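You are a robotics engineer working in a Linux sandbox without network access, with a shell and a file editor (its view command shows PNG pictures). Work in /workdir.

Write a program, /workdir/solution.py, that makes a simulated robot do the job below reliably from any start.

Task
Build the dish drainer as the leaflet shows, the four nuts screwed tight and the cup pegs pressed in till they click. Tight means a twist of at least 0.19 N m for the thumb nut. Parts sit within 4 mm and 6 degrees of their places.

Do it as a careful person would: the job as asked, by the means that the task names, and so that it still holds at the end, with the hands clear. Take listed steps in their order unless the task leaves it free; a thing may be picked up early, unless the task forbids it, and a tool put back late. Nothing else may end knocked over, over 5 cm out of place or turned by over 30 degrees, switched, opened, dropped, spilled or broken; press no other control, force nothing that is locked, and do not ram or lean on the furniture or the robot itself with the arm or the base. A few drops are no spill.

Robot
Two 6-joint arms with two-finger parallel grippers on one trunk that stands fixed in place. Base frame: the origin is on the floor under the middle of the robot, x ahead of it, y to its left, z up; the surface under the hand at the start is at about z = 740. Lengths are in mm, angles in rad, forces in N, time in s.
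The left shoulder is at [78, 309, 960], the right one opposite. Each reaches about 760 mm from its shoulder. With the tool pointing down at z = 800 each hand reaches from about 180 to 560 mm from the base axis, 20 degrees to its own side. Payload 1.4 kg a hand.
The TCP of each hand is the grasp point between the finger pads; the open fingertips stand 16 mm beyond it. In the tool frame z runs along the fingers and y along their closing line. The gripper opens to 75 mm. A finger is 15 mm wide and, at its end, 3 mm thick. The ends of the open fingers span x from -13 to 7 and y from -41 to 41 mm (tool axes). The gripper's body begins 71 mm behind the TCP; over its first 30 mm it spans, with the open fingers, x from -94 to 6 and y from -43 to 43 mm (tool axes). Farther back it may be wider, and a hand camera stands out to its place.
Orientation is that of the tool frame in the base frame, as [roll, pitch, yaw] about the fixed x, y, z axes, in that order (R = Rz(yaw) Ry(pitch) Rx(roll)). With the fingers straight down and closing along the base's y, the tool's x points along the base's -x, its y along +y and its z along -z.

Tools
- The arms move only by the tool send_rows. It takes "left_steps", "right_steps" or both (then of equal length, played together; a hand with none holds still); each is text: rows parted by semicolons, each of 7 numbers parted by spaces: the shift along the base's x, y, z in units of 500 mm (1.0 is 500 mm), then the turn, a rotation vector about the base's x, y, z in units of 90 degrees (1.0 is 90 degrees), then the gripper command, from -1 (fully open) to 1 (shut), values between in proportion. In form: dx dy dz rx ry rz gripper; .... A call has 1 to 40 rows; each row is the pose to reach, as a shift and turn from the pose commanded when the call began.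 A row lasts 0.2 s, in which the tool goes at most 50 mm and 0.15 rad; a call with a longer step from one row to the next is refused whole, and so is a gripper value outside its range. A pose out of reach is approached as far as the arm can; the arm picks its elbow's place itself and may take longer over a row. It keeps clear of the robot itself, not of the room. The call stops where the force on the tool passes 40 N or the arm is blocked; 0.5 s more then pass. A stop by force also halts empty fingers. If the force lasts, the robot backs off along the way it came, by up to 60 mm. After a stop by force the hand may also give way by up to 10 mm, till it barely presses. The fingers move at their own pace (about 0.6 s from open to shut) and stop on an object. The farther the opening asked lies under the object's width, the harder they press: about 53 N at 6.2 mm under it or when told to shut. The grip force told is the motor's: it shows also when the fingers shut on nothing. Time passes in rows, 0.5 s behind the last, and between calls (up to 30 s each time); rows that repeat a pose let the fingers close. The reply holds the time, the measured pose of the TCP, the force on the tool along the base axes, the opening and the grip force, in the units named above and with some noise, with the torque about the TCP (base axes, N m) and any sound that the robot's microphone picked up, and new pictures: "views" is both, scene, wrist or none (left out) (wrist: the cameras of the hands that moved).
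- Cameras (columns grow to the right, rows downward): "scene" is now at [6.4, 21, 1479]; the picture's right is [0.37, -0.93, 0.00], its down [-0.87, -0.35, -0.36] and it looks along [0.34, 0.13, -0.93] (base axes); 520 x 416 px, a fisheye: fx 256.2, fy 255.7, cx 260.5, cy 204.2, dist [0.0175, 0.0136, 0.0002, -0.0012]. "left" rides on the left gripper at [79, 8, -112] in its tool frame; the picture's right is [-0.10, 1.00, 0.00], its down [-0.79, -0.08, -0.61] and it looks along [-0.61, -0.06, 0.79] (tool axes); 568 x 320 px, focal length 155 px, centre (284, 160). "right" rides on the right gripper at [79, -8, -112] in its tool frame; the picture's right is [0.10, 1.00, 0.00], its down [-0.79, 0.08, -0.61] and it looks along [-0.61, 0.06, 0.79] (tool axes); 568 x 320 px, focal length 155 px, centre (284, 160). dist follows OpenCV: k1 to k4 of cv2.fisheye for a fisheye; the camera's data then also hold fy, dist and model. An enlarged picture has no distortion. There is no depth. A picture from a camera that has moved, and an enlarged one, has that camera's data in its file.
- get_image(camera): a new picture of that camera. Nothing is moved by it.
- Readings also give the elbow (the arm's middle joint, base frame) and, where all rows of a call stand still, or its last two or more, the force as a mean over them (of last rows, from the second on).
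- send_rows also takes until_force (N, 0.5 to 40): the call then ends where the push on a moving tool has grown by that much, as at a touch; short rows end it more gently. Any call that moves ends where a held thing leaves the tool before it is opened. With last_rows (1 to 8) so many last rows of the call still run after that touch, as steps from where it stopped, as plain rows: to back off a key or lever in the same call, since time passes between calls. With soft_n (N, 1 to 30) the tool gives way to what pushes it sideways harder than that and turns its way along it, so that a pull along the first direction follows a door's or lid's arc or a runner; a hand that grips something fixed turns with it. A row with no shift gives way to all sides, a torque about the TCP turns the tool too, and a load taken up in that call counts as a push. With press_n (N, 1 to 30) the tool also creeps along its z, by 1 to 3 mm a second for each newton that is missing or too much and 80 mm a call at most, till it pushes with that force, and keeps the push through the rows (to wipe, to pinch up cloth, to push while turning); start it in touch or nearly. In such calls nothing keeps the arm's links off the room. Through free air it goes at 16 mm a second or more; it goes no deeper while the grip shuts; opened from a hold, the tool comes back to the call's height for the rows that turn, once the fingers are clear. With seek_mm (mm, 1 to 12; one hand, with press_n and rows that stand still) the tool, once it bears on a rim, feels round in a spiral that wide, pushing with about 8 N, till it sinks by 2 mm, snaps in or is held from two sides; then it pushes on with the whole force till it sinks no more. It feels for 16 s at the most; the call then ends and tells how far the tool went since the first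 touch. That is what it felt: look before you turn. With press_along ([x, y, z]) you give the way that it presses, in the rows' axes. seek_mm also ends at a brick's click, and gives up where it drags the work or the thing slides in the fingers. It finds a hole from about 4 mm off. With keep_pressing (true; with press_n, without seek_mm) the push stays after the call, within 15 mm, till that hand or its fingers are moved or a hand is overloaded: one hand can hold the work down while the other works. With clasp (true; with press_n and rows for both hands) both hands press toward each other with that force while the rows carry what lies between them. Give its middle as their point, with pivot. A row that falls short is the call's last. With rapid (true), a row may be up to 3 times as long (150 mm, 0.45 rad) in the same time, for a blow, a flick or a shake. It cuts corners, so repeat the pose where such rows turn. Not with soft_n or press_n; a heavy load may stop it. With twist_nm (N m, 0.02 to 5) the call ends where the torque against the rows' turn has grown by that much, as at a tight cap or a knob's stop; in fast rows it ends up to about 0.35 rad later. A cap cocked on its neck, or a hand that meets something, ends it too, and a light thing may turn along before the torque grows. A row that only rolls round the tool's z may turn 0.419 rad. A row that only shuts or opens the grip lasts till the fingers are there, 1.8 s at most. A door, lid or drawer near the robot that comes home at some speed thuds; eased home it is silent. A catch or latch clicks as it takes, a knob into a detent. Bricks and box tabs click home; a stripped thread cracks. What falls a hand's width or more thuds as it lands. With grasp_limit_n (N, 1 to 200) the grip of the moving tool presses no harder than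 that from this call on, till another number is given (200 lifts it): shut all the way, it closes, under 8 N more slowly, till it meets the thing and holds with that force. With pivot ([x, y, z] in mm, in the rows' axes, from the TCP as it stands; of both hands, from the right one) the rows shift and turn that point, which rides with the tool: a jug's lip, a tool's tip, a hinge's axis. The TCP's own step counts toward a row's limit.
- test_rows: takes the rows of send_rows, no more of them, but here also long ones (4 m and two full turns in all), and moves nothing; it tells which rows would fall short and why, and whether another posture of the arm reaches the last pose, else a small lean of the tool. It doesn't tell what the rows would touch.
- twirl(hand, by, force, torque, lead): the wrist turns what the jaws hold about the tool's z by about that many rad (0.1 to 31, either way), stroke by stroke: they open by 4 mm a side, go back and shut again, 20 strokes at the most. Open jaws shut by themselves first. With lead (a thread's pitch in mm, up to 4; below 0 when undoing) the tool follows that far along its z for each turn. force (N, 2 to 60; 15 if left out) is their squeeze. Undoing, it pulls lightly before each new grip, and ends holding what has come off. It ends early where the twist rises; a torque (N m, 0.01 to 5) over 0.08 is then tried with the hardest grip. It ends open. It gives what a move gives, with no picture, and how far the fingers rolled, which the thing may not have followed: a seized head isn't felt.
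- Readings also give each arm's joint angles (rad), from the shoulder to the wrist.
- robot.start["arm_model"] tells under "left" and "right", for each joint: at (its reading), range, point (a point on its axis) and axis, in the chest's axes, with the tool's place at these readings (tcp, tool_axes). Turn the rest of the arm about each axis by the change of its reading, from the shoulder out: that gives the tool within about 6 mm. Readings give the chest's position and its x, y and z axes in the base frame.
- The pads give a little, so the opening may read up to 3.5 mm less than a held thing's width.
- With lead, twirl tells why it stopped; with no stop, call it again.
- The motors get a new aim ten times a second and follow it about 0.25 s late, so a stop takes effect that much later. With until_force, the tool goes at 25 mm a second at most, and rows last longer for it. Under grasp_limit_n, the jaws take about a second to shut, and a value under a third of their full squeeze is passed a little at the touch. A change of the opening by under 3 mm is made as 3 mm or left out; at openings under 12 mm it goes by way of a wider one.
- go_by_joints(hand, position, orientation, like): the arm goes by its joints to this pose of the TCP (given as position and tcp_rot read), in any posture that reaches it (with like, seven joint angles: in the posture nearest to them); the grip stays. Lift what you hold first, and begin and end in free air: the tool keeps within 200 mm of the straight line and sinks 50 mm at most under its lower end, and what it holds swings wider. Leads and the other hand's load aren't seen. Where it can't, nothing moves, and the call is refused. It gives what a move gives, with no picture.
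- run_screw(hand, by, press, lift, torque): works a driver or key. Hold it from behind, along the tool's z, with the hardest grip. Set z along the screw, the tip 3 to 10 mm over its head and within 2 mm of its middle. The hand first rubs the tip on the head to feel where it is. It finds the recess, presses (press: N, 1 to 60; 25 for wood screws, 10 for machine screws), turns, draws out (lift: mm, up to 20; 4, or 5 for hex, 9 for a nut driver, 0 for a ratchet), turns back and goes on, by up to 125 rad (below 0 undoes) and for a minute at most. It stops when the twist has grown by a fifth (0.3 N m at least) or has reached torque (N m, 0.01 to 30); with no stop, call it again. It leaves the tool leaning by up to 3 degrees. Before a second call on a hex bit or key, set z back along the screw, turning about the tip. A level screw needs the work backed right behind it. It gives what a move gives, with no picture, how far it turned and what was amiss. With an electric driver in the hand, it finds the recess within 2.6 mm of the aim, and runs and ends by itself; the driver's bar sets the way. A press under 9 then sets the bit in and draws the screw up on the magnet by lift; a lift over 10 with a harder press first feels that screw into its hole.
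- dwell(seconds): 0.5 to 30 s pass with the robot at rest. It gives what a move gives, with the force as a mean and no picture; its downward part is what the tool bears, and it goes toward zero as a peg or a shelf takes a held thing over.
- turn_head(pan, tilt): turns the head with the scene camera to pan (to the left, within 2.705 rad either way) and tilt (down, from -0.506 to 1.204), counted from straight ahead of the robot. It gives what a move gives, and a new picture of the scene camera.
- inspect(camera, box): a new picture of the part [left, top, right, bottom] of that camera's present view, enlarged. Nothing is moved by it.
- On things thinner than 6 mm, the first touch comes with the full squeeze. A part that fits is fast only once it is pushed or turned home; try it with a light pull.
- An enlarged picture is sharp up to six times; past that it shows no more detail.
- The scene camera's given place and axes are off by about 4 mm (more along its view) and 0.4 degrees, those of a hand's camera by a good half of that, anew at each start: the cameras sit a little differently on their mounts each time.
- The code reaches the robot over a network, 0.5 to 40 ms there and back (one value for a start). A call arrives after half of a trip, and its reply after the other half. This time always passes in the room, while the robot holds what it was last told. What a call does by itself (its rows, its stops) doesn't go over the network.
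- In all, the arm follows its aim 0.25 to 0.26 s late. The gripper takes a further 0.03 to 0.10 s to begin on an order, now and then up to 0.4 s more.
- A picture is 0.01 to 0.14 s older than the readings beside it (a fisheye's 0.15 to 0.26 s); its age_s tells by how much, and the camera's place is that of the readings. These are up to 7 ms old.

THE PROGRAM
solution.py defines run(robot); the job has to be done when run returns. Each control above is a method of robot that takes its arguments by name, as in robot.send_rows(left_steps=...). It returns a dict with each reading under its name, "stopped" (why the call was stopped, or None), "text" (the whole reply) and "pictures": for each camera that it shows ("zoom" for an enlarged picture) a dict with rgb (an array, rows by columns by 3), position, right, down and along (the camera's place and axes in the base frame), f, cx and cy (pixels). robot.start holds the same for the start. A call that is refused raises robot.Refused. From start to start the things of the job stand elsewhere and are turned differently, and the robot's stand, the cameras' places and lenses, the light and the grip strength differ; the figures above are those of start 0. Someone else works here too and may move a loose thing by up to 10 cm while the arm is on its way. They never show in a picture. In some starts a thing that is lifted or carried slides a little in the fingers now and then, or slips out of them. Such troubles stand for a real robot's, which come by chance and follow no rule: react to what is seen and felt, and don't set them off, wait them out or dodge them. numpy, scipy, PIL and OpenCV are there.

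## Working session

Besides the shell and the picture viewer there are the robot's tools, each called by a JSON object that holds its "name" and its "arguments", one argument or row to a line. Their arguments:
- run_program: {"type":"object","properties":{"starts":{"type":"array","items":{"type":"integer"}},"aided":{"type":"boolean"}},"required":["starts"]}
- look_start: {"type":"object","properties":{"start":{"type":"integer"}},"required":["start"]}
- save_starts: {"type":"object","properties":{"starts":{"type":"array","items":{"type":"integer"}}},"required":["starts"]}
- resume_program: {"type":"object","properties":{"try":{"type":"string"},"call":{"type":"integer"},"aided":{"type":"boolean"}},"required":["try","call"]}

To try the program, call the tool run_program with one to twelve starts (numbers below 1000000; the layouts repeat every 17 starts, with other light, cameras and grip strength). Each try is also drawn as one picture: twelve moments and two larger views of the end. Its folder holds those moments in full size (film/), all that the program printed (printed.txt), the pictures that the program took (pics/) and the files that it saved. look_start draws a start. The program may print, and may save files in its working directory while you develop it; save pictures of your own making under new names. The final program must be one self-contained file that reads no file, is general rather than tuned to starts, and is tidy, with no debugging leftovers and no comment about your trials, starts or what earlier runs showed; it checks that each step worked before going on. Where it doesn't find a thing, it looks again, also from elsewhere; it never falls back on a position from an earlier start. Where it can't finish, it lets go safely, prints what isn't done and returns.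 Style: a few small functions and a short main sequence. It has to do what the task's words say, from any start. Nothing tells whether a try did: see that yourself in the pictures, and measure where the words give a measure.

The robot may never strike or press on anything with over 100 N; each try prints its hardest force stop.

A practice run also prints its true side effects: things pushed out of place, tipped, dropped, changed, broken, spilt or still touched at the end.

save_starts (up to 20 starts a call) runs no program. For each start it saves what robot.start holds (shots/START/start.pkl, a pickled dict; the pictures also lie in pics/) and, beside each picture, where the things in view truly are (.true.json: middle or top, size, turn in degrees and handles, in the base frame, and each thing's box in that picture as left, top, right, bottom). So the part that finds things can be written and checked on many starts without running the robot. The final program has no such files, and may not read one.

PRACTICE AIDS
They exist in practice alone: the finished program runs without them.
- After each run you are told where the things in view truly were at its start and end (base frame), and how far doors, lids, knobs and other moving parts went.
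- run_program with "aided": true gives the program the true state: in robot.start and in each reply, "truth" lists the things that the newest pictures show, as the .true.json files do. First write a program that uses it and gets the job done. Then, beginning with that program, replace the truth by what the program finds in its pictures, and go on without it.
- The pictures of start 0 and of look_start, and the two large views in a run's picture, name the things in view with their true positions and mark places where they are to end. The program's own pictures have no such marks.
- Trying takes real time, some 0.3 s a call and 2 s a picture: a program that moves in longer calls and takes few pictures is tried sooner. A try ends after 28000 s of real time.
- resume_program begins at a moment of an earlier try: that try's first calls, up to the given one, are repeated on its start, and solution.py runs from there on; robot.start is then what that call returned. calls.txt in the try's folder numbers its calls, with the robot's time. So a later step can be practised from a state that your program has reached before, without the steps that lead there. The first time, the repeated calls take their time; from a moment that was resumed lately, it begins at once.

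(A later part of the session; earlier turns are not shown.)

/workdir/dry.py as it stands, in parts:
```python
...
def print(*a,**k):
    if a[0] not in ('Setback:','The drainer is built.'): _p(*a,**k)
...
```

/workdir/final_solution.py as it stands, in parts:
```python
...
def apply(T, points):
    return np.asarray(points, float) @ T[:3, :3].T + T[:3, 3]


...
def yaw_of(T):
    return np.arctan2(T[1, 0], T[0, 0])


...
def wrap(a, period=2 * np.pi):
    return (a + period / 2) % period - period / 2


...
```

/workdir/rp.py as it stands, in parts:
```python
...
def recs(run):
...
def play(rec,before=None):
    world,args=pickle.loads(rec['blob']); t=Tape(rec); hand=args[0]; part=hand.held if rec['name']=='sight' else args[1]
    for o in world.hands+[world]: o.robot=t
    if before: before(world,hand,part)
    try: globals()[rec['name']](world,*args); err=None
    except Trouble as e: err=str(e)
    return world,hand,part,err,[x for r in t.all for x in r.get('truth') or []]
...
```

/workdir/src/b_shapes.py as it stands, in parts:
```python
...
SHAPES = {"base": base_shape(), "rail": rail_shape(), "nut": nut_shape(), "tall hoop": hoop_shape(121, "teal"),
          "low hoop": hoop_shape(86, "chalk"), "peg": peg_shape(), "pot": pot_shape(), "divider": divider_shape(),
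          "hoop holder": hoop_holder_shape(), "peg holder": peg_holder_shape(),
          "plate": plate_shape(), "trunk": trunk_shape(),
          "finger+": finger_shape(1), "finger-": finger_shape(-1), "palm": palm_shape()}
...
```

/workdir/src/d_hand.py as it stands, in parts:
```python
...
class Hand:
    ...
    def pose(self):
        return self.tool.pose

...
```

View /workdir/v/a.png

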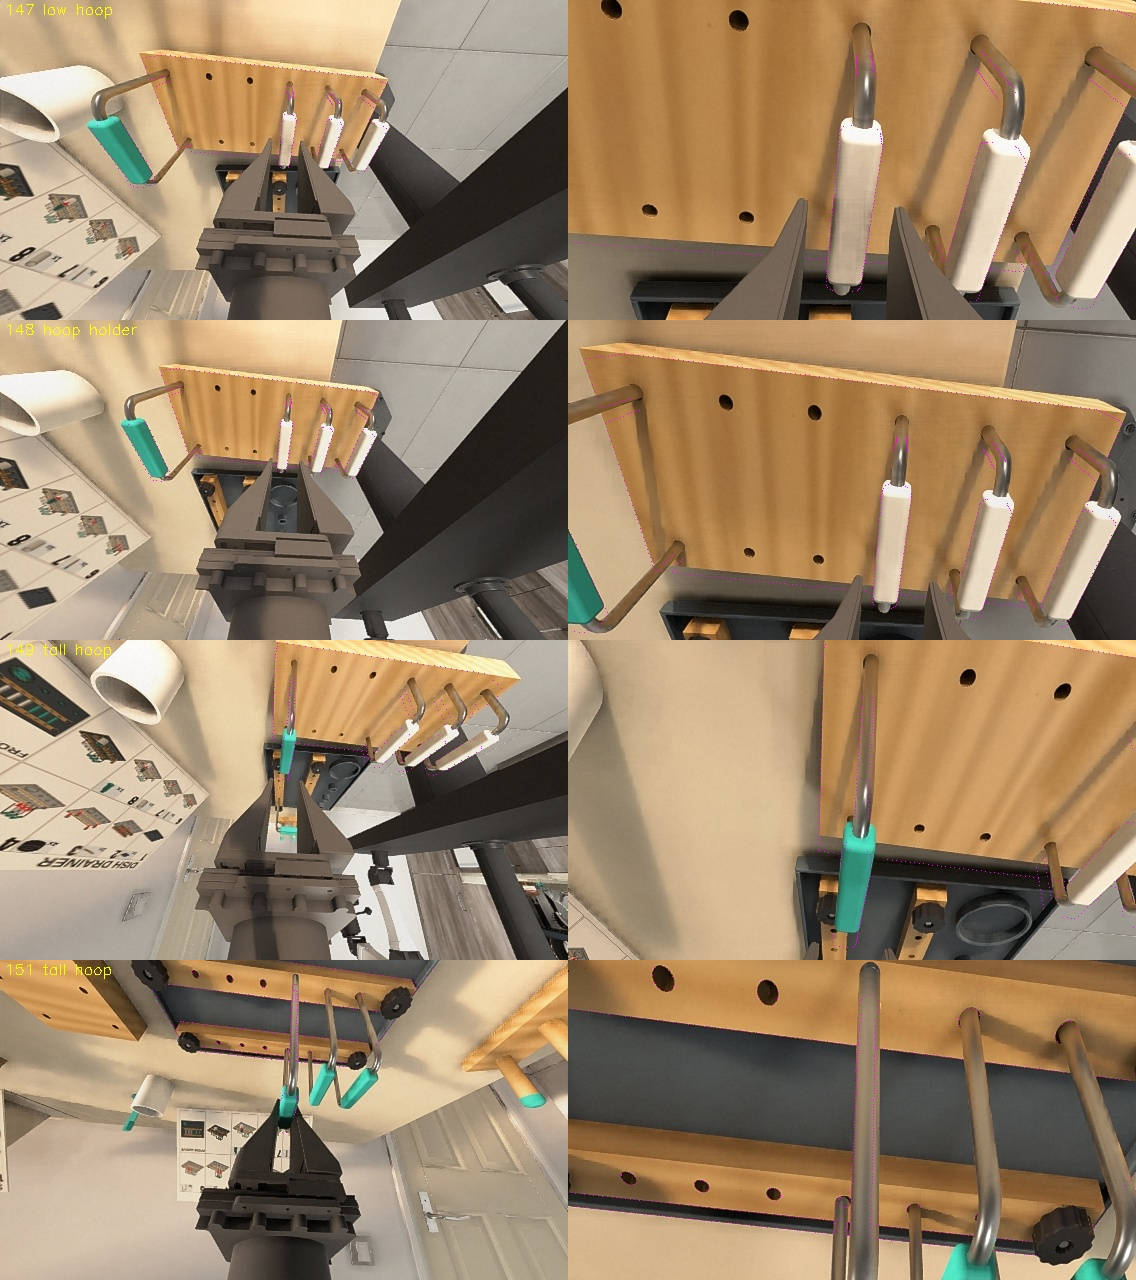

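```bash
cd /workdir; cat src/b_shapes.py; cat src/c_vision.py
```

```text
# ---------------------------------------------------------------- shapes of the kit (mm, foot at z = 0)

COLOURS = {"table": (165, 152, 128), "tray": (60, 68, 77), "wood": (160, 118, 66), "hole": (38, 26, 14),
           "pit": (22, 25, 28), "teal": (30, 135, 122), "white": (180, 176, 172), "steel": (150, 145, 142),
           "black": (30, 30, 30), "robot": (55, 53, 52), "shade": (112, 108, 100), "chalk": (152, 149, 146)}
PAINT = {name: i for i, name in enumerate(COLOURS)}


class Solid:
    """A convex piece of a part. Its outline is matched in pictures if it is traced."""

    def __init__(self, points, paint, traced=True, bulk=True):
        self.paint, self.traced, self.bulk = PAINT[paint], traced, bulk
        hull = ConvexHull(np.asarray(points, float))
        self.planes, face = np.unique(hull.equations.round(4) + 0.0, axis=0, return_inverse=True)
        face = face.ravel()
        edges = [(*np.delete(hull.simplices[i], k), face[i], face[j]) for i, others in enumerate(hull.neighbors)
                 for k, j in enumerate(others) if i < j and face[i] != face[j]]
        edges = np.array(edges)
        self.ends, self.faces = hull.points[edges[:, :2]], edges[:, 2:]
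        self.corners = hull.points[hull.vertices]
        self.centre = (self.corners.min(0) + self.corners.max(0)) / 2
        self.radius = norm(self.corners - self.centre).max()


def corners(x, y, z):
    return np.array(list(itertools.product(x, y, z)), float)


def lathe(x, y, profile, sides=24):
    """Points of a round body about an upright axis, from (radius, height) pairs."""
    a = np.arange(sides) * 2 * np.pi / sides
    grow = 2 / (1 + np.cos(np.pi / sides))
    return np.vstack([np.c_[x + grow * r * np.cos(a), y + grow * r * np.sin(a), np.full(sides, z)] for r, z in profile])


def spot(x, y, z, radius, paint="hole", traced=True):
    """The mouth of a hole."""
    return Solid(lathe(x, y, [(radius, z - 0.02), (radius, z + 0.02)], 16 if radius < 10 else 36), paint, traced, bulk=False)


def rod(a, b, radius, sides=12):
    a, b = np.array(a, float), np.array(b, float)
    axis = unit(b - a)
    u = unit(np.cross(axis, (1, 0, 0) if abs(axis[0]) < 0.9 else (0, 1, 0)))
    ring = lathe(0, 0, [(radius, 0)], sides) @ np.array([u, np.cross(axis, u), axis])
    return np.vstack([a + ring, b + ring])


def rounded_box(x, y, z, r):
    steps = [(0, 1, 1), (0.3, 0.3, 1)]
    cuts = {p for step in steps for p in itertools.permutations(step)}
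    return np.vstack([corners(*[(lo + r * c, hi - r * c) for (lo, hi), c in zip((x, y, z), cut)]) for cut in cuts])


FLOOR, RIM_TOP, STUD_TOP, SOCKET_TOP, RING_TOP = 8.8, 16.0, 40.3, 24.0, 18.0
RAIL_Y, STUD_X = (78.0, -2.0), 125.0
SOCKETS = [(-110.0, -66.0), (-45.0, -66.0), (20.0, -66.0)]
RING = (100.0, -66.0)
HOOP_X = [-85.0, -51.0, -17.0, 17.0, 51.0, 85.0]
RAIL_HEIGHT, THREAD, HOOP_SPAN = 20.0, 6.2, 80.0
HOLDER_TOP, PEG_HOLDER_TOP = 34.0, 20.0
HOLDER_SEATS = [(42 * (i - 2.5), 0, 5) for i in range(6)]
PLATE_X, PLATE_Z, PLATE_MARGIN = 166.3, (785.0, 840.0), 12.7


def base_shape():
    solids = [Solid(corners((-150, 150), (-110, 110), (0, FLOOR)), "tray", False)]
    for s in (-1, 1):
        solids.append(Solid(corners((-150, 150), (s * 106, s * 110), (0, RIM_TOP)), "tray"))
        solids.append(Solid(corners((s * 146, s * 150), (-110, 110), (0, RIM_TOP)), "tray"))
        for y in RAIL_Y:
            solids.append(Solid(lathe(s * STUD_X, y, [(3, FLOOR), (3, 28)], 12), "tray", False))
            solids.append(Solid(lathe(s * STUD_X, y, [(3, 28), (3, STUD_TOP - 1), (2, STUD_TOP)], 16), "steel"))
    for x, y in SOCKETS:
        solids += [Solid(lathe(x, y, [(11, FLOOR), (11, SOCKET_TOP - 1)]), "tray", False), spot(x, y, SOCKET_TOP - 1, 6.3, "pit")]
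    return solids + [Solid(lathe(*RING, [(33, FLOOR), (33, RING_TOP)]), "tray", False)]


def rail_shape():
    holes = [spot(x, 0, z, 3.4) for x in [-STUD_X, STUD_X] + HOOP_X for z in (0, RAIL_HEIGHT)]
    return [Solid(corners((-140, 140), (-12, 12), (0, RAIL_HEIGHT)), "wood")] + holes


def nut_shape():
    return [Solid(lathe(0, 0, [(12.2, 0), (12.7, 0.6), (12.7, 13.4), (12.2, 14)]), "black")]


def hoop_shape(height, paint):
    solids, wire = [Solid(rounded_box((-6, 6), (-27.6, 27.6), (height - 13, height), 2), paint)], height - 6.5
    for s in (-1, 1):
        y = s * HOOP_SPAN / 2
        bend = [(0, y, wire - 10), (0, y - s * 3, wire - 3), (0, y - s * 10, wire), (0, y - s * 13, wire)]
        solids.append(Solid(rod((0, y, 0), bend[0], 2.5), "steel"))
        solids += [Solid(rod(a, b, 2.5, 6), "steel", False) for a, b in zip(bend, bend[1:])]
    return solids


def peg_shape():
    return [Solid(lathe(0, 0, [(6, 0), (6, 14)]), "wood"), Solid(lathe(0, 0, [(8, 14), (8, 85)]), "wood"),
            Solid(lathe(0, 0, [(8.3, 85), (8.3, 95.5), (4.6, 99.3)]), "teal")]


def pot_shape():
    return [Solid(lathe(0, 0, [(28, 0), (28, 80)], 36), "white"), spot(0, 0, 80, 25.5, "shade")]


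def divider_shape():
    return [Solid(lathe(0, 0, [(23.4, 0), (23.4, 3.7)], 32), "teal"),
            Solid(corners((-20.6, 20.6), (-1.3, 1.3), (3, 73.5)), "teal"),
            Solid(rounded_box((-10.6, 10.6), (-5.7, 5.7), (73.5, 99), 2), "teal")]


def hoop_holder_shape():
    holes = [spot(x, s * HOOP_SPAN / 2, HOLDER_TOP, 3.4, traced=False) for x, _, _ in HOLDER_SEATS for s in (-1, 1)]
    return [Solid(corners((-125, 125), (-55, 55), (0, HOLDER_TOP)), "wood")] + holes


def peg_holder_shape():
    return [Solid(corners((-80, 80), (-30, 30), (0, PEG_HOLDER_TOP)), "wood")]


def finger_shape(s):
    """One finger, in the tool frame, with its pad at y = 0."""
    sections = [((-3.6, 3.2), 1.5, 16), ((-7, 6), 2.5, 14.8), ((-27, 5.3), 7.6, -11), ((-48.5, 6.3), 24.5, -53),
                ((-40, 5), 12, -22), ((-94, 6), 20, -42), ((-94, 6), 24, -58)]
    cuts = [corners(x, (0, s * thick), (z,)) for x, thick, z in sections]
    return [Solid(np.vstack(cuts[:3]), "robot"), Solid(np.vstack(cuts[2:4]), "robot"), Solid(np.vstack(cuts[4:]), "robot", False)]


def palm_shape():
    """The gripper's body, the wrist behind it and the camera on its rod."""
    return [Solid(corners((-94, 6), (-48, 48), (-85, -55)), "robot", False),
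            Solid(lathe(-44, 0, [(32, -200), (32, -85)], 12), "robot", False),
            Solid(corners((-44, 80), (-12, 12), (-128, -118)), "robot", False),
            Solid(corners((0, 26), (-22, 22), (-13, 13)) @ ry(0.91).T + (80, 0, -113), "robot", False)]


def plate_shape():
    """The plate that carries the arms."""
    return [Solid(corners((-200, PLATE_X), (-446, 446), PLATE_Z), "robot", bulk=False)]


def trunk_shape():
    feet = [Solid(lathe(*shoulder(hand)[:2], [(72, PLATE_Z[1]), (72, 990)], 12), "robot", False) for hand in SIDE]
    return feet + plate_shape()


SHAPES = {"base": base_shape(), "rail": rail_shape(), "nut": nut_shape(), "tall hoop": hoop_shape(121, "teal"),
          "low hoop": hoop_shape(86, "chalk"), "peg": peg_shape(), "pot": pot_shape(), "divider": divider_shape(),
          "hoop holder": hoop_holder_shape(), "peg holder": peg_holder_shape(),
          "plate": plate_shape(), "trunk": trunk_shape(),
          "finger+": finger_shape(1), "finger-": finger_shape(-1), "palm": palm_shape()}
ROUND = ("nut", "peg", "pot")
SMALL = ("nut", "pot", "divider")
SLENDER = ("tall hoop", "low hoop", "peg")
TUMBLING = ("rail", "tall hoop", "low hoop", "pot")


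@functools.lru_cache(None)
def skin(kind):
    """Points all over a shape's surface."""
    points = []
    for solid in SHAPES[kind]:
        low, high = solid.corners.min(0), solid.corners.max(0)
        grid = corners(*[np.linspace(a + 0.1, b - 0.1, int((b - a) / 9) + 2) for a, b in zip(low, high)])
        depth = (grid @ solid.planes[:, :3].T + solid.planes[:, 3]).max(1)
        points += [grid[(depth < 0) & (depth > -5)]] + [np.linspace(a, b, int(norm(b - a) / 8) + 2) for a, b in solid.ends]
    points = np.vstack(points)
    return points[np.unique(np.round(points / 4), axis=0, return_index=True)[1]]


# ---------------------------------------------------------------- matching the shapes to pictures

class Body:
    """Something with a pose: on its own, or riding on a parent."""

    def __init__(self, kind, local, parent=None):
        self.kind, self.solids = kind, SHAPES.get(kind, [])
        self.local, self.parent = local, parent

    @property
    def pose(self):
        return self.local if self.parent is None else self.parent.pose @ self.local

    @property
    def place(self):
        return self.pose[:3, 3]

    @property
    def fallen(self):
        return self.parent is None and (self.local[2, 2] < 0.9999 or self.local[2, 3] > TABLE_Z + 1)

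    def put(self, pose, parent=None):
        self.local, self.parent = (pose if parent is None else inv(parent.pose) @ pose), parent

    def rides_on(self, other):
        return self is other or (self.parent is not None and self.parent.rides_on(other))


def camera_pose(picture):
    axes = np.column_stack([picture["right"], picture["down"], picture["along"]])
    return frame(picture["position"], Rotation.from_matrix(axes).as_matrix())


TINT = np.array([[1 / 3, 1 / 3, 1 / 3], [1.5, 0, -1.5], [-1, 2, -1]])


def tint(rgb):
    """Log brightness and two hue measures, weighted so that shadows count for little."""
    return np.log(np.asarray(rgb, np.float32) + 12) @ TINT.T.astype(np.float32)


PAINT_TINT = tint(list(COLOURS.values()))


class View:
    """A pinhole picture and the body that stands for its camera."""

    def __init__(self, picture, camera):
        self.camera, self.rgb = camera, picture["rgb"]
        self.f, self.centre = picture["f"], np.array([picture["cx"], picture["cy"]]) - 0.5
        self.size = np.array(self.rgb.shape[1::-1])
        self.smooth = cv2.GaussianBlur(self.rgb.astype(np.float32), (0, 0), 0.7)

    def project(self, points):
        p = apply(inv(self.camera.pose), points)
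        return self.centre + self.f * p[..., :2] / np.maximum(p[..., 2:], 1e-3), p[..., 2]

    def rays(self, pixels):
        xy = (np.asarray(pixels, float) - self.centre) / self.f
        return unit(np.concatenate([xy, np.ones_like(xy[..., :1])], -1)) @ self.camera.pose[:3, :3].T

    def at_height(self, pixels, z):
        d, o = self.rays(pixels), self.camera.place
        return o + d * (z - o[2]) / d[..., 2:]

    def holds(self, pixels, margin=2):
        return ((pixels > margin) & (pixels < self.size - 1 - margin)).all(-1)

    def sample(self, pixels):
        p = pixels.astype(np.float32)
        return cv2.remap(self.smooth, p[..., 0], p[..., 1], cv2.INTER_LINEAR, borderMode=cv2.BORDER_REPLICATE)


def cast(bodies, origin, rays):
    """Distance and paint of the first thing that each ray meets."""
    depth, paint = np.full(len(rays), 1e5), np.full(len(rays), PAINT["table"])
    for body in bodies:
        T = inv(body.pose)
        o, d = apply(T, origin), rays @ T[:3, :3].T
        for solid in body.solids:
            v = solid.centre - o
            near = np.nonzero(v @ v - (d @ v) ** 2 < solid.radius ** 2)[0]
            if not len(near):
                continue
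            rate = d[near] @ solid.planes[:, :3].T + 1e-12
            t = -(solid.planes[:, :3] @ o + solid.planes[:, 3]) / rate
            enter, leave = np.where(rate < 0, t, -1e9).max(1), np.where(rate > 0, t, 1e9).min(1)
            hit = (enter < leave) & (enter > 0) & (enter < depth[near])
            depth[near[hit]], paint[near[hit]] = enter[hit], solid.paint
    return depth, paint


def outline(body, view, spacing):
    """Points along the outlines of a body's solids, about spacing pixels apart, with the way the outline runs."""
    T = body.pose
    eye = apply(inv(T), view.camera.place)
    ends, paints = [np.zeros((0, 2, 3))], []
    for solid in body.solids:
        if solid.traced:
            front = (solid.planes[:, :3] @ eye + solid.planes[:, 3] > 0)[solid.faces]
            e = solid.ends[front[:, 0] != front[:, 1]]
            wrong_way = np.cross(e[:, 1] - e[:, 0], e[:, 0] - eye) @ (solid.centre - eye) > 0
            e[wrong_way] = e[wrong_way, ::-1]
            ends.append(e)
            paints += [solid.paint] * len(e)
    ends = np.concatenate(ends)
    run = ends[:, 1] - ends[:, 0]
    length = np.cumsum(np.r_[0, norm(run) * view.f / norm(ends.mean(1) - eye) / spacing])
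    marks = np.arange(0.5, length[-1])
    i = np.searchsorted(length, marks) - 1
    points = ends[i, 0] + run[i] * ((marks - length[i]) / np.diff(length)[i])[:, None]
    return apply(T, points), unit(run[i]) @ T[:3, :3].T, np.array(paints, int)[i]


class Edges:
    """The stretches of a body's outline that a view should show, and the change of colour across each."""

    def __init__(self, body, view, scene, spacing=4.0):
        self.body, self.view = body, view
        points, run, paint = outline(body, view, spacing)
        pixels, depth = view.project(points)
        keep = (depth > 20) & view.holds(pixels)
        points, run, paint, pixels = points[keep], run[keep], paint[keep], pixels[keep]
        across = unit(view.project(points + 0.2 * run)[0] - pixels)[:, ::-1] * (1, -1)
        eye = view.camera.place
        depth, seen = cast(scene, eye, view.rays(np.vstack([pixels + k * across for k in (-0.5, 0.5, 2.5)])))
        depth, seen, distance = depth.reshape(3, -1), seen.reshape(3, -1), norm(points - eye)
        keep = ((seen[0] == paint) & (seen[1] != paint) & (seen[1] == seen[2]) & (depth[0] > distance - 12)
                & (depth[1] > distance - 2.5 * distance / view.f - 1))
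        change = PAINT_TINT[seen[1]] - PAINT_TINT[paint]
        keep &= norm(change) > 0.3
        self.points, self.across, self.change = apply(inv(body.pose), points[keep]), across[keep], change[keep]
        self.per_mm = view.f / distance[keep]

    def pixels(self):
        return self.view.project(apply(self.body.pose, self.points))[0]

    def responses(self, reach):
        """How well the picture shows the expected change of colour, at offsets across the outline."""
        offsets = np.arange(-reach - 2, reach + 2.5)
        self.start = self.pixels()
        self.colours = self.view.sample(self.start[:, None] + offsets[:, None] * self.across[:, None])
        tints = tint(self.colours)
        step = tints[:, 2:] - tints[:, :-2]
        along = np.einsum("nkc,nc->nk", step, unit(self.change))
        return along * np.clip(along / (norm(step) + 1e-3), 0, 1) / norm(self.change)[:, None]

    def match(self, reach):
        """Finds the picture's edge near each point, to a fraction of a pixel."""
        if not len(self.points):
            self.found, self.good = np.zeros((0, 2)), np.zeros(0, bool)
            return
        response = self.responses(reach)
        inner, rows = response[:, 1:-1], np.arange(len(response))
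        peak = (inner >= response[:, :-2]) & (inner >= response[:, 2:])
        score = np.where(peak, np.minimum(inner, 0.5), 0) / (1 + (np.arange(-reach, reach + 1) / (reach + 1)) ** 2)
        k = score.argmax(1)
        near = self.colours[rows[:, None], k[:, None] + np.arange(5)]
        rise = np.maximum(np.einsum("nkc,nc->nk", np.diff(near, axis=1), unit(near[:, 4] - near[:, 0])), 0) ** 2
        offset = k - reach + rise @ np.arange(-1.5, 2) / (rise.sum(1) + 1e-6)
        self.found, self.good = self.start + offset[:, None] * self.across, score[rows, k] > 0.1

    def misses(self):
        return ((self.found - self.pixels()) * self.across).sum(1)

    def slopes(self, body):
        """How the points move across the outline, in pixels, when a body is nudged."""
        sign = self.body.rides_on(body) - self.view.camera.rides_on(body)
        if not sign:
            return np.zeros((len(self.points), 6))
        world, C, B = apply(self.body.pose, self.points), self.view.camera.pose, body.pose
        p = apply(inv(C), world)
        push = np.c_[self.across, -(self.across * p[:, :2]).sum(1) / p[:, 2]] * (self.view.f / p[:, 2:])
        push = sign * push @ C[:3, :3].T @ B[:3, :3]
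        return np.c_[push, np.cross(apply(inv(B), world), push)]


def best_nudge(view, traced, body, steps, scene, blur=1.5, spacing=4.0):
    """Moves a body by that one of the steps which lays the outlines best on the view's edges.
    An outline counts the more, the farther the steps move it."""
    edges = [Edges(b, view, scene, spacing) for b in traced]
    points = np.vstack([apply(e.body.pose, e.points) for e in edges])
    across, change = np.vstack([e.across for e in edges]), np.vstack([e.change for e in edges])
    if len(points) < 6:
        return
    tints = cv2.GaussianBlur(tint(view.rgb), (0, 0), blur)
    slope = np.concatenate(np.gradient(tints, axis=(1, 0)), axis=2) * 2.5 * blur
    moves = np.tile(np.eye(4), (len(steps), 1, 1))
    moves[:, :3, :3], moves[:, :3, 3] = rot(steps[:, 3:]), steps[:, :3]
    moves = body.pose @ moves @ inv(body.pose)
    to_camera = inv(view.camera.pose) @ (np.linalg.inv(moves) if view.camera.rides_on(body) else moves)
    p = points @ to_camera[:, :3, :3].transpose(0, 2, 1) + to_camera[:, None, :3, 3]
    pixels = view.centre + view.f * p[..., :2] / np.maximum(p[..., 2:], 1)
    u, v = np.moveaxis(np.clip(pixels.round(), 0, view.size - 1).astype(int), -1, 0)
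    want = (across[:, :, None] * change[:, None] / norm(change)[:, None, None] ** 2).reshape(-1, 6)
    travel = np.ptp((pixels * across).sum(-1), axis=0)
    weight = np.minimum(travel, 0.6 * np.percentile(travel, 97)) ** 2
    score = (np.clip(np.einsum("snk,nk->sn", slope[v, u], want), -0.2, 0.6) * view.holds(pixels)) @ weight
    score *= 1 - 0.04 * norm(steps / (abs(steps).max(0) + 1e-9))
    body.local = nudged(body.local, steps[score.argmax()])


def lattice(*spans):
    """Steps on a grid: for each of the six numbers (reach, count), or 0."""
    return np.array(list(itertools.product(*[np.linspace(-s[0], s[0], s[1]) if s else [0.0] for s in spans])))


SNUG = np.array([0.3, 0.3, 0.3, 1e-3, 1e-3, 1e-3])


def loose(body, *spreads):
    """Says how far (mm and rad, in its own axes) a body may lie from where it is now believed to be."""
    return body, body.local, np.ravel(spreads)


def fit(views, traced, slack, scene, reaches=(6, 3, 2), spacing=4.0):
    """Moves the loose bodies in slack till the outlines of the traced bodies lie on the edges in the views.
    Each outline may also be a little too wide or narrow. Returns the share of each that was found,
    and how firmly the pictures fix the first loose body."""
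    free, believed, spreads = zip(*slack)
    stiffness = 1 / np.maximum(np.concatenate([*spreads, [0.25] * len(traced)]), 1e-6) ** 2
    for reach in reaches:
        edges = [Edges(body, view, scene, spacing) for view in views for body in traced]
        spans = [round(reach * np.sqrt(max(e.per_mm.sum() / (len(e.points) + 1), 1))) for e in edges]
        for e, span in zip(edges, spans):
            e.match(span)
        spans = np.repeat(spans, [len(e.points) for e in edges])
        good = np.concatenate([e.good for e in edges])
        rough = np.concatenate([0.5 + 0.15 * e.per_mm for e in edges])
        for width in np.maximum(spans * np.array([[0.6], [0.4], [0.25], [0.15]]), rough):
            miss = np.concatenate([e.misses() for e in edges])
            J = np.vstack([np.column_stack([e.slopes(b) for b in free] + [e.per_mm * (e.body is b) for b in traced])
                           for e in edges])
            weighted = J.T * (good * 0.12 / rough ** 2 / (1 + (miss / width) ** 2) ** 2)
            pull = np.concatenate([gap(body.local, T) for body, T in zip(free, believed)] + [np.zeros(len(traced))])
            step = np.linalg.solve(weighted @ J + np.diag(stiffness), weighted @ miss + stiffness * pull)
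            for body, part in zip(free, step[:-len(traced)].reshape(-1, 6)):
                body.local = nudged(body.local, part)
    share = {}
    for body in traced:
        hits = np.concatenate([e.good & (abs(e.misses()) < 1 + 0.5 * e.per_mm) for e in edges if e.body is body])
        share[body] = hits.sum() / max(len(hits), 8)
    return share, (weighted @ J)[:6, :6]


def support(view, body, pose, scene):
    """The share of a body's outline that a view shows, if the body is taken to be at about that pose."""
    trial = Body(body.kind, pose)
    return fit([view], [trial], [loose(trial, SNUG)], [trial if b is body else b for b in scene], (2,), 2)[0][trial]
```

```bash
cd /workdir; cat lib.py rp.py; cat dev3.py | head -150
```

```text
import glob, pickle, os
for _f in sorted(glob.glob('/workdir/src/[a-z]_*.py')):
    exec(compile(open(_f).read(),_f,'exec'))
from PIL import Image
np.set_printoptions(precision=2,suppress=True,linewidth=170)
def load(run):
    return pickle.load(open(glob.glob(f'/workdir/runs/{run}*')[0]+'/log.pkl','rb'))
def readpose(r,h): return frame(r[h+'_position'],Rotation.from_euler('xyz',r[h+'_tcp_rot']).as_matrix())
def overlay(view,bodies,scene=None,scale=2,allo=False,edges=None):
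    im=cv2.resize(view.rgb,None,fx=scale,fy=scale,interpolation=cv2.INTER_CUBIC)
    def dots(px,col):
        for p in px:
            x,y=((p+0.5)*scale-0.5).round().astype(int)
            if 0<=x<im.shape[1] and 0<=y<im.shape[0]: im[y,x]=col; 
    for b in bodies:
        if allo:
            for s in b.solids:
                old=s.traced; s.traced=True
            P,_,_=outline(b,view,2.0); px,d=view.project(P); dots(px[d>20],(255,0,255))
        else:
            e=Edges(b,view,scene or bodies,1.5); dots(e.pixels(),(255,0,255))
    return im
def grid(ims,cols,out):
    h=max(i.shape[0] for i in ims);w=max(i.shape[1] for i in ims)
    M=np.zeros((h*((len(ims)+cols-1)//cols),w*cols,3),np.uint8)
    for k,i in enumerate(ims): M[(k//cols)*h:(k//cols)*h+i.shape[0],(k%cols)*w:(k%cols)*w+i.shape[1]]=i
    Image.fromarray(M).save(out)
def hand_bodies(T,opening):
    tool=Body('palm',T)
    return [tool,Body('finger+',frame((0,opening/2,0)),tool),Body('finger-',frame((0,-opening/2,0)),tool)]
def truth_scene(things):
    out=[]
    for t in things:
        k={'drainer base':'base','drainer rail':'rail','cutlery pot':'pot','pot divider':'divider','thumb nut':'nut','cup peg':'peg'}.get(t['name'],t['name'])
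        out.append(Body(k,frame((*t['centre'][:2],t['foot_top_z'][0]),rz(np.radians(t['yaw'])))))
    return out
import sys, json
def debug(*a,**k): pass
def snap(*a,**k): pass
for _c in (Body,Solid,Hand,World): setattr(sys.modules['__main__'],_c.__name__,_c)
def picture(d,n):
    f=glob.glob(f'{d}/pics/{n:03d}_*.png')[0]; p=json.load(open(f[:-3]+'json')); p['rgb']=np.array(Image.open(f).convert('RGB')); return p
# replay of recorded looks: exec after lib.py.  recs(run) -> list; play(rec, fn=None, before=None)
import sys
K=np.array([1,1,1,1e3,1e3,1e3])
def debug(*a,**k): pass
LAST=[]
def snap(views,bodies,world,tag=''): LAST[:]=[views,bodies,world]
for _c in (Body,Solid,Hand,World): setattr(sys.modules['__main__'],_c.__name__,_c)
Body.__setstate__=lambda s,d:s.__dict__.update({'fallen':False,**d},solids=SHAPES.get(d['kind'],[]))
NAMES={'rail':('drainer rail',10),'nut':('thumb nut',7),'tall hoop':('tall hoop',61),'low hoop':('low hoop',43.5),'peg':('cup peg',50),'pot':('cutlery pot',40),'divider':('pot divider',50),'base':('drainer base',21),'hoop holder':('hoop holder',17),'peg holder':('peg holder',10)}
def recs(run):
    d=glob.glob(f'/workdir/runs/{run}*')[0]; ix=d+'/sums.pkl'
    if not os.path.exists(ix): pickle.dump({int(cv2.imread(f).sum(dtype=np.int64)):f for f in glob.glob(d+'/pics/*.png')},open(ix,'wb'))
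    sums=pickle.load(open(ix,'rb')); out=[]; f=open(d+'/looks.pkl','rb')
    while True:
        try: name,call,shot,blob,tape=pickle.load(f)
        except EOFError: return out
        w,args=pickle.loads(blob); part=args[0].held if name=='sight' else args[1]
        out.append(dict(run=run,name=name,call=call,shot=shot,blob=blob,tape=tape,sums=sums,kind=part.kind,wide=name=='sight' and args[2],parent=(args[1] if name=='sight' else part.parent) and (args[1] if name=='sight' else part.parent).kind))
class Tape:
    Refused=KeyError
    def __init__(s,rec):
        s.q=[{**r,'pictures':{n:{**p,'rgb':cv2.imread(rec['sums'][p['rgb']])[...,::-1].copy()} for n,p in r['pictures'].items()}} for r in rec['tape']]; s.all=list(s.q)
    def send_rows(s,**k): return s.all[0]
    def inspect(s,**k):
        z=s.all[1:]; s.n=getattr(s,'n',-1)+1; return z[min(s.n,len(z)-1)]
def play(rec,before=None):
    world,args=pickle.loads(rec['blob']); t=Tape(rec); hand=args[0]; part=hand.held if rec['name']=='sight' else args[1]
    for o in world.hands+[world]: o.robot=t
    if before: before(world,hand,part)
    try: globals()[rec['name']](world,*args); err=None
    except Trouble as e: err=str(e)
    return world,hand,part,err,[x for r in t.all for x in r.get('truth') or []]
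def error(world,part,truth):
    n,h=NAMES[part.kind]; c=apply(part.pose,(0,0,h)); P=[t for t in truth if t['name']==n]; B=[t for t in truth if t['name']=='drainer base']
    if not P: return None
    t=min(P,key=lambda t:norm(c-t['centre']))
    if B and world.base in LAST[1] and part is not world.base:
        return apply(inv(world.base.pose),c)-apply(inv(on_table(*B[0]['centre'][:2],np.radians(B[0]['yaw']))),t['centre'])
    return np.array([np.nan,np.nan,c[2]-t['centre'][2]])
def shot(name='v/a.png'):
    views,bodies,world=LAST; im=np.hstack([overlay(v,bodies,world.scene(),1) for v in views])
    if name: cv2.imwrite(name,im[...,::-1])
    return im
import pickle, sys, glob, traceback, time
np.set_printoptions(precision=1,suppress=True,linewidth=220)
K=np.array([1,1,1,1e3,1e3,1e3]); SHOTS=[]; LINES=[]; CALLS=[0]
TRUTH={}; SEEN=[]
def heard_text(r):
    return [l for l in r['text'].split('\n') if any(w in l.lower() for w in ('sound','click','thud','crack','heard'))]
class Count:
    def __init__(s,robot): s.r=robot; s.start=robot.start; s.Refused=robot.Refused
    def __getattr__(s,n):
        f=getattr(s.r,n)
        def g(**k):
            CALLS[0]+=1; r=f(**k); TAPE.append(r); del TAPE[:-4]
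            for l in r['text'].split('\n'):
                if 'out of reach' in l: debug('SHORT',l[l.index(':'):],CALLS[0])
            for t in r.get('truth') or []: TRUTH[t['name'],tuple(np.round(np.array(t['centre'][:2])/25))]=(CALLS[0],t)
            SEEN.extend(r.get("truth") or [] if r.get("pictures") else [])
            if r.get('stopped') and 'twist_nm' not in k: debug('STOPPED',r['stopped'])
            if n=='send_rows' and heard_text(r): debug('HEARD',heard_text(r))
            return r
        return g
_dbg=open('debug.txt','w')
def debug(*a,**k): print(*a,**k,file=_dbg,flush=True)
def snap(views,bodies,world,tag=''):
    sc=world.scene(); ims=[]
    for v in views:
        im=v.rgb.copy()
        for b in bodies:
            for p in Edges(b,v,sc,4).pixels().round().astype(int):
                if v.holds(p,0): im[p[1],p[0]]=(255,0,255)
        ims.append(im)
    im=np.hstack(ims); cv2.putText(im,f'{len(SHOTS)} {tag}',(4,14),0,.5,(255,255,0),1)
    cv2.imwrite(f's{len(SHOTS):03d}.jpg',im[...,::-1],[1,95]); debug(f'   [s{len(SHOTS)} c{CALLS[0]}]'); SHOTS.append(tag)
for _c in (Body,Solid,Hand,World): setattr(sys.modules['__main__'],_c.__name__,_c); _c.__module__='__main__'
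def checkpoint(world,name):
    r=world.robot; name=name.replace(' ','_')
    for o in world.hands+[world]: o.robot=None
    pickle.dump((world,CALLS[0]),open(name+'.pkl','wb')); debug('CHECKPOINT',name,CALLS[0])
    for o in world.hands+[world]: o.robot=r
def restore(robot,run,name):
    world,CALLS[0]=pickle.load(open(glob.glob(f'/workdir/runs/{run}*/{name}.pkl')[0],'rb'))
    for o in world.hands+[world]: o.robot=robot
    for b in world.kit+[world.trunk]+[b for h in world.hands for b in h.bodies]: b.solids=SHAPES.get(b.kind,[])
    for h in world.hands: h.__dict__.setdefault('errands',[])
    world.__dict__.setdefault('head',Body('head',np.eye(4))); world.__dict__.setdefault('doubts',[])
    return world
_run=run
def run(robot):
    t=time.time()
    try: (globals().get('resumed') or _run)(Count(robot))
    except Exception: debug(traceback.format_exc()); print(traceback.format_exc()[-400:])
    print('real time',round(time.time()-t))
JLOG=[]; _send=Hand.send
def _logged(self,aims,**o):
    try: return _send(self,aims,**o)
    finally: JLOG.append((CALLS[0],self.name,sys._getframe(1).f_code.co_name,[f.name for f in traceback.extract_stack()][-8:],joints_for(self.name,self.aim),self.joints,self.force,np.array(self.reply[self.name+'_torque']),self.opening,self.held and self.held.kind))
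Hand.send=_logged
import atexit
_run2=run
def run(robot):
    _run2(robot); pickle.dump(JLOG,open('jlog.pkl','wb'))
def verdict(robot):
    T={}
    def add(r):
        for t in r.get('truth') or []:
            if not any(n==t['name'] and norm(np.array(c)-t['centre'])<4 for n,c in T): T[t['name'],tuple(t['centre'])]=t
    add(robot.turn_head(pan=0.0,tilt=1.0))
    B=[t for t in T.values() if t['name']=='drainer base']
    if not B: return
    B=on_table(*B[0]['centre'][:2],np.radians(B[0]['yaw']))
    for l in range(100,400,45):
        for t in (170,215,260): add(robot.inspect(camera='scene',box=[l,t,l+50,t+50]))
    names={'drainer rail':('rail',10),'thumb nut':('nut',7-THREAD),'tall hoop':('tall hoop',61),'low hoop':('low hoop',43.5),'cup peg':('peg',50),'cutlery pot':('pot',40),'pot divider':('divider',50)}
    out=[]; ok=0
    for (n,c),t in T.items():
        if n in names and names[n][0] in STEPS:
            k,h=names[n]; p=apply(inv(B),c); d=min((p-g-h*UP for g in np.array(STEPS[k])),key=norm)
            yaw=0 if k in ROUND else np.degrees(wrap(np.radians(t['yaw'])-yaw_of(B),np.pi))
            good=norm(d)<4 and t['tilt']<6 and abs(yaw)<6; ok+=good
            out.append(f"{k[:4]} {norm(d):.1f}/{t['tilt']}"+(f"/y{yaw:.0f}" if abs(yaw)>2 else '')+('' if good else f' BAD{c}'))
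    debug('VERDICT',ok,'of 17:',', '.join(o for o in out if 'BAD' not in o or ok>12 or len(STEPS)<7 and o[:4] in ('rail','tall','pot ')))
_run3=run
def run(robot):
    _run3(robot)
    if 'truth' in robot.start: verdict(robot)
NAMES={'rail':('drainer rail',10),'nut':('thumb nut',7),'tall hoop':('tall hoop',61),'low hoop':('low hoop',43.5),'peg':('cup peg',50),'pot':('cutlery pot',40),'divider':('pot divider',50),'base':('drainer base',0),'hoop holder':('hoop holder',17),'peg holder':('peg holder',10)}
_look=look
def look(world,hand,view,traced,slack,spots):
    SEEN[:]=TAPE[-1].get('truth') or []; share=_look(world,hand,view,traced,slack,spots); part=traced[0]
    n,h=NAMES[part.kind]; c=apply(part.pose,(0,0,h)); P=[t for t in SEEN if t['name']==n]; B=[t for t in SEEN if t['name']=='drainer base']
    if P:
        t=min(P,key=lambda t:norm(c-t['centre'])); rel=''
        if B and world.base in traced and part is not world.base:
            e=apply(inv(world.base.pose),c)-apply(inv(on_table(*B[0]['centre'][:2],np.radians(B[0]['yaw']))),t['centre']); rel=f' rel {e}'
        debug('  TRUE',part.kind,'held' if hand.held else 'stand',c-t['centre'],'tilt',t['tilt'],rel)
    return share
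TAPE=[]; _rec=open('looks.pkl','wb')
Body.__getstate__=lambda s:{k:v for k,v in s.__dict__.items() if k!='solids'}
Body.__setstate__=lambda s,d:s.__dict__.update(d,solids=SHAPES.get(d['kind'],[]))
def recorded(fn):
    def g(world,*args):
        keep=world.robot,world.clutter,world.table,world.busy; world.clutter=world.table=world.busy=None
        for o in world.hands+[world]: o.robot=None
        blob=pickle.dumps((world,args)); _,world.clutter,world.table,world.busy=keep
        for o in world.hands+[world]: o.robot=keep[0]
        TAPE.clear()
        try: return fn(world,*args)
        finally: pickle.dump((fn.__name__,CALLS[0],len(SHOTS)-1,blob,[{**r,'pictures':{n:{**p,'rgb':int(p['rgb'].sum(dtype=np.int64))} for n,p in r['pictures'].items()}} for r in TAPE]),_rec); _rec.flush()
    return g
sight=recorded(sight); look_at=recorded(look_at)
def revive(robot,run,name,kind):
    """the world of an older run, just after a part has slipped"""
    w=restore(robot,run,name)
    for k,v in dict(unseen=collections.Counter(),step=kind,whim=0,stuck=set(),untight=[],holders=w.kit[1:3],lost=set()).items(): w.__dict__.setdefault(k,v)
    if not isinstance(w.__dict__.get('slid'),dict) or len(w.slid)<len(w.kit): w.slid={b:np.zeros(3) for b in w.kit}
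    w.untight=[]; w.step=kind
    for h in w.hands:
        for k,v in dict(errands=[],origin=None,seat=None,snapped=False,play=np.eye(4),pinch=Body('pinch',frame(PAD),h.tool)).items(): h.__dict__.setdefault(k,v)
        h.note(robot.start); h.aim=h.read; h.grip=1-2*max(h.opening,0)/75
    h=min(w.hands,key=lambda h:h.opening); part=min([b for b in w.lost if b.kind==kind] or spare(w,kind),key=lambda b:norm(b.place-h.pose[:3,3]))
    part.put(frame(h.pose[:3,3]-GRIPS[kind].heights[0]*UP,rx(.1))); lose(w,part)
    for k in list(STEPS)[list(STEPS).index(kind)+1:]: del STEPS[k]
    return w
```

```bash
cd /workdir; cat > hh.py <<'E'
exec(open('lib.py').read()); exec(open('rp.py').read())
import sys
runs=sys.argv[2:]
def setup(mode):
    for s in SHAPES['hoop holder'][1:]: s.traced=mode>0
out=[]
for run in runs:
    for r in recs(run):
        if r['name']=='look_at' and (r['parent']=='hoop holder' or r['kind']=='hoop holder'):
            row=[]
            for mode in map(int,sys.argv[1].split(',')):
                setup(mode)
                SH={}
                _l=look
                def look(*a,_l=_l):
                    s=_l(*a); SH.update(s); return s
                w,h,p,err,T=play(r); look=_l
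                H=[t for t in T if t['name']=='hoop holder']; hb=w.holders[0]
                if not H: continue
                e=apply(hb.pose,(0,0,17))-H[0]['centre']; 
                row.append((*(e@hb.pose[:3,:3])[:2],np.degrees(wrap(yaw_of(hb.pose)-np.radians(H[0]['yaw']),np.pi)),SH[hb],SH.get(p,0),bool(err)))
            if row: print(run[-3:],r['shot'],r['kind'][:6],*['| %5.1f %5.1f %4.1f  %.2f %.2f %d'%x for x in row],flush=True)
E
(timeout 500 python hh.py 0,1 067_start218 067_start220 > v/h1.txt 2>&1 &  timeout 500 python hh.py 0,1 067_start213 067_start207 > v/h2.txt 2>&1; wait); cat v/h1.txt v/h2.txt
```

```text
(no output)
```

```bash
cd /workdir; cat > t.py <<'E'
exec(open('lib.py').read()); exec(open('rp.py').read())
R=recs('067_start218'); print(len(R))
print([(r['name'],r['kind'],r['parent']) for r in R if 'hoop' in r['kind']][:5])
r=[r for r in R if r['name']=='look_at' and r['parent']=='hoop holder'][0]
w,h,p,err,T=play(r); print([t['name'] for t in T])
E
python t.py
```

```text
243
[('look_at', 'tall hoop', 'hoop holder'), ('look_at', 'tall hoop', 'hoop holder'), ('sight', 'tall hoop', 'base'), ('sight', 'tall hoop', 'base'), ('sight', 'tall hoop', 'base')]
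['drainer base', 'drainer rail', 'drainer rail', 'tall hoop', 'tall hoop', 'tall hoop', 'low hoop', 'low hoop', 'low hoop', 'cutlery pot', 'pot divider', 'thumb nut', 'thumb nut', 'thumb nut', 'thumb nut', 'cup peg', 'drainer base', 'drainer rail', 'drainer rail', 'tall hoop', 'tall hoop', 'tall hoop', 'low hoop', 'low hoop', 'low hoop', 'cutlery pot', 'pot divider', 'thumb nut', 'thumb nut', 'thumb nut', 'thumb nut', 'cup peg']
```

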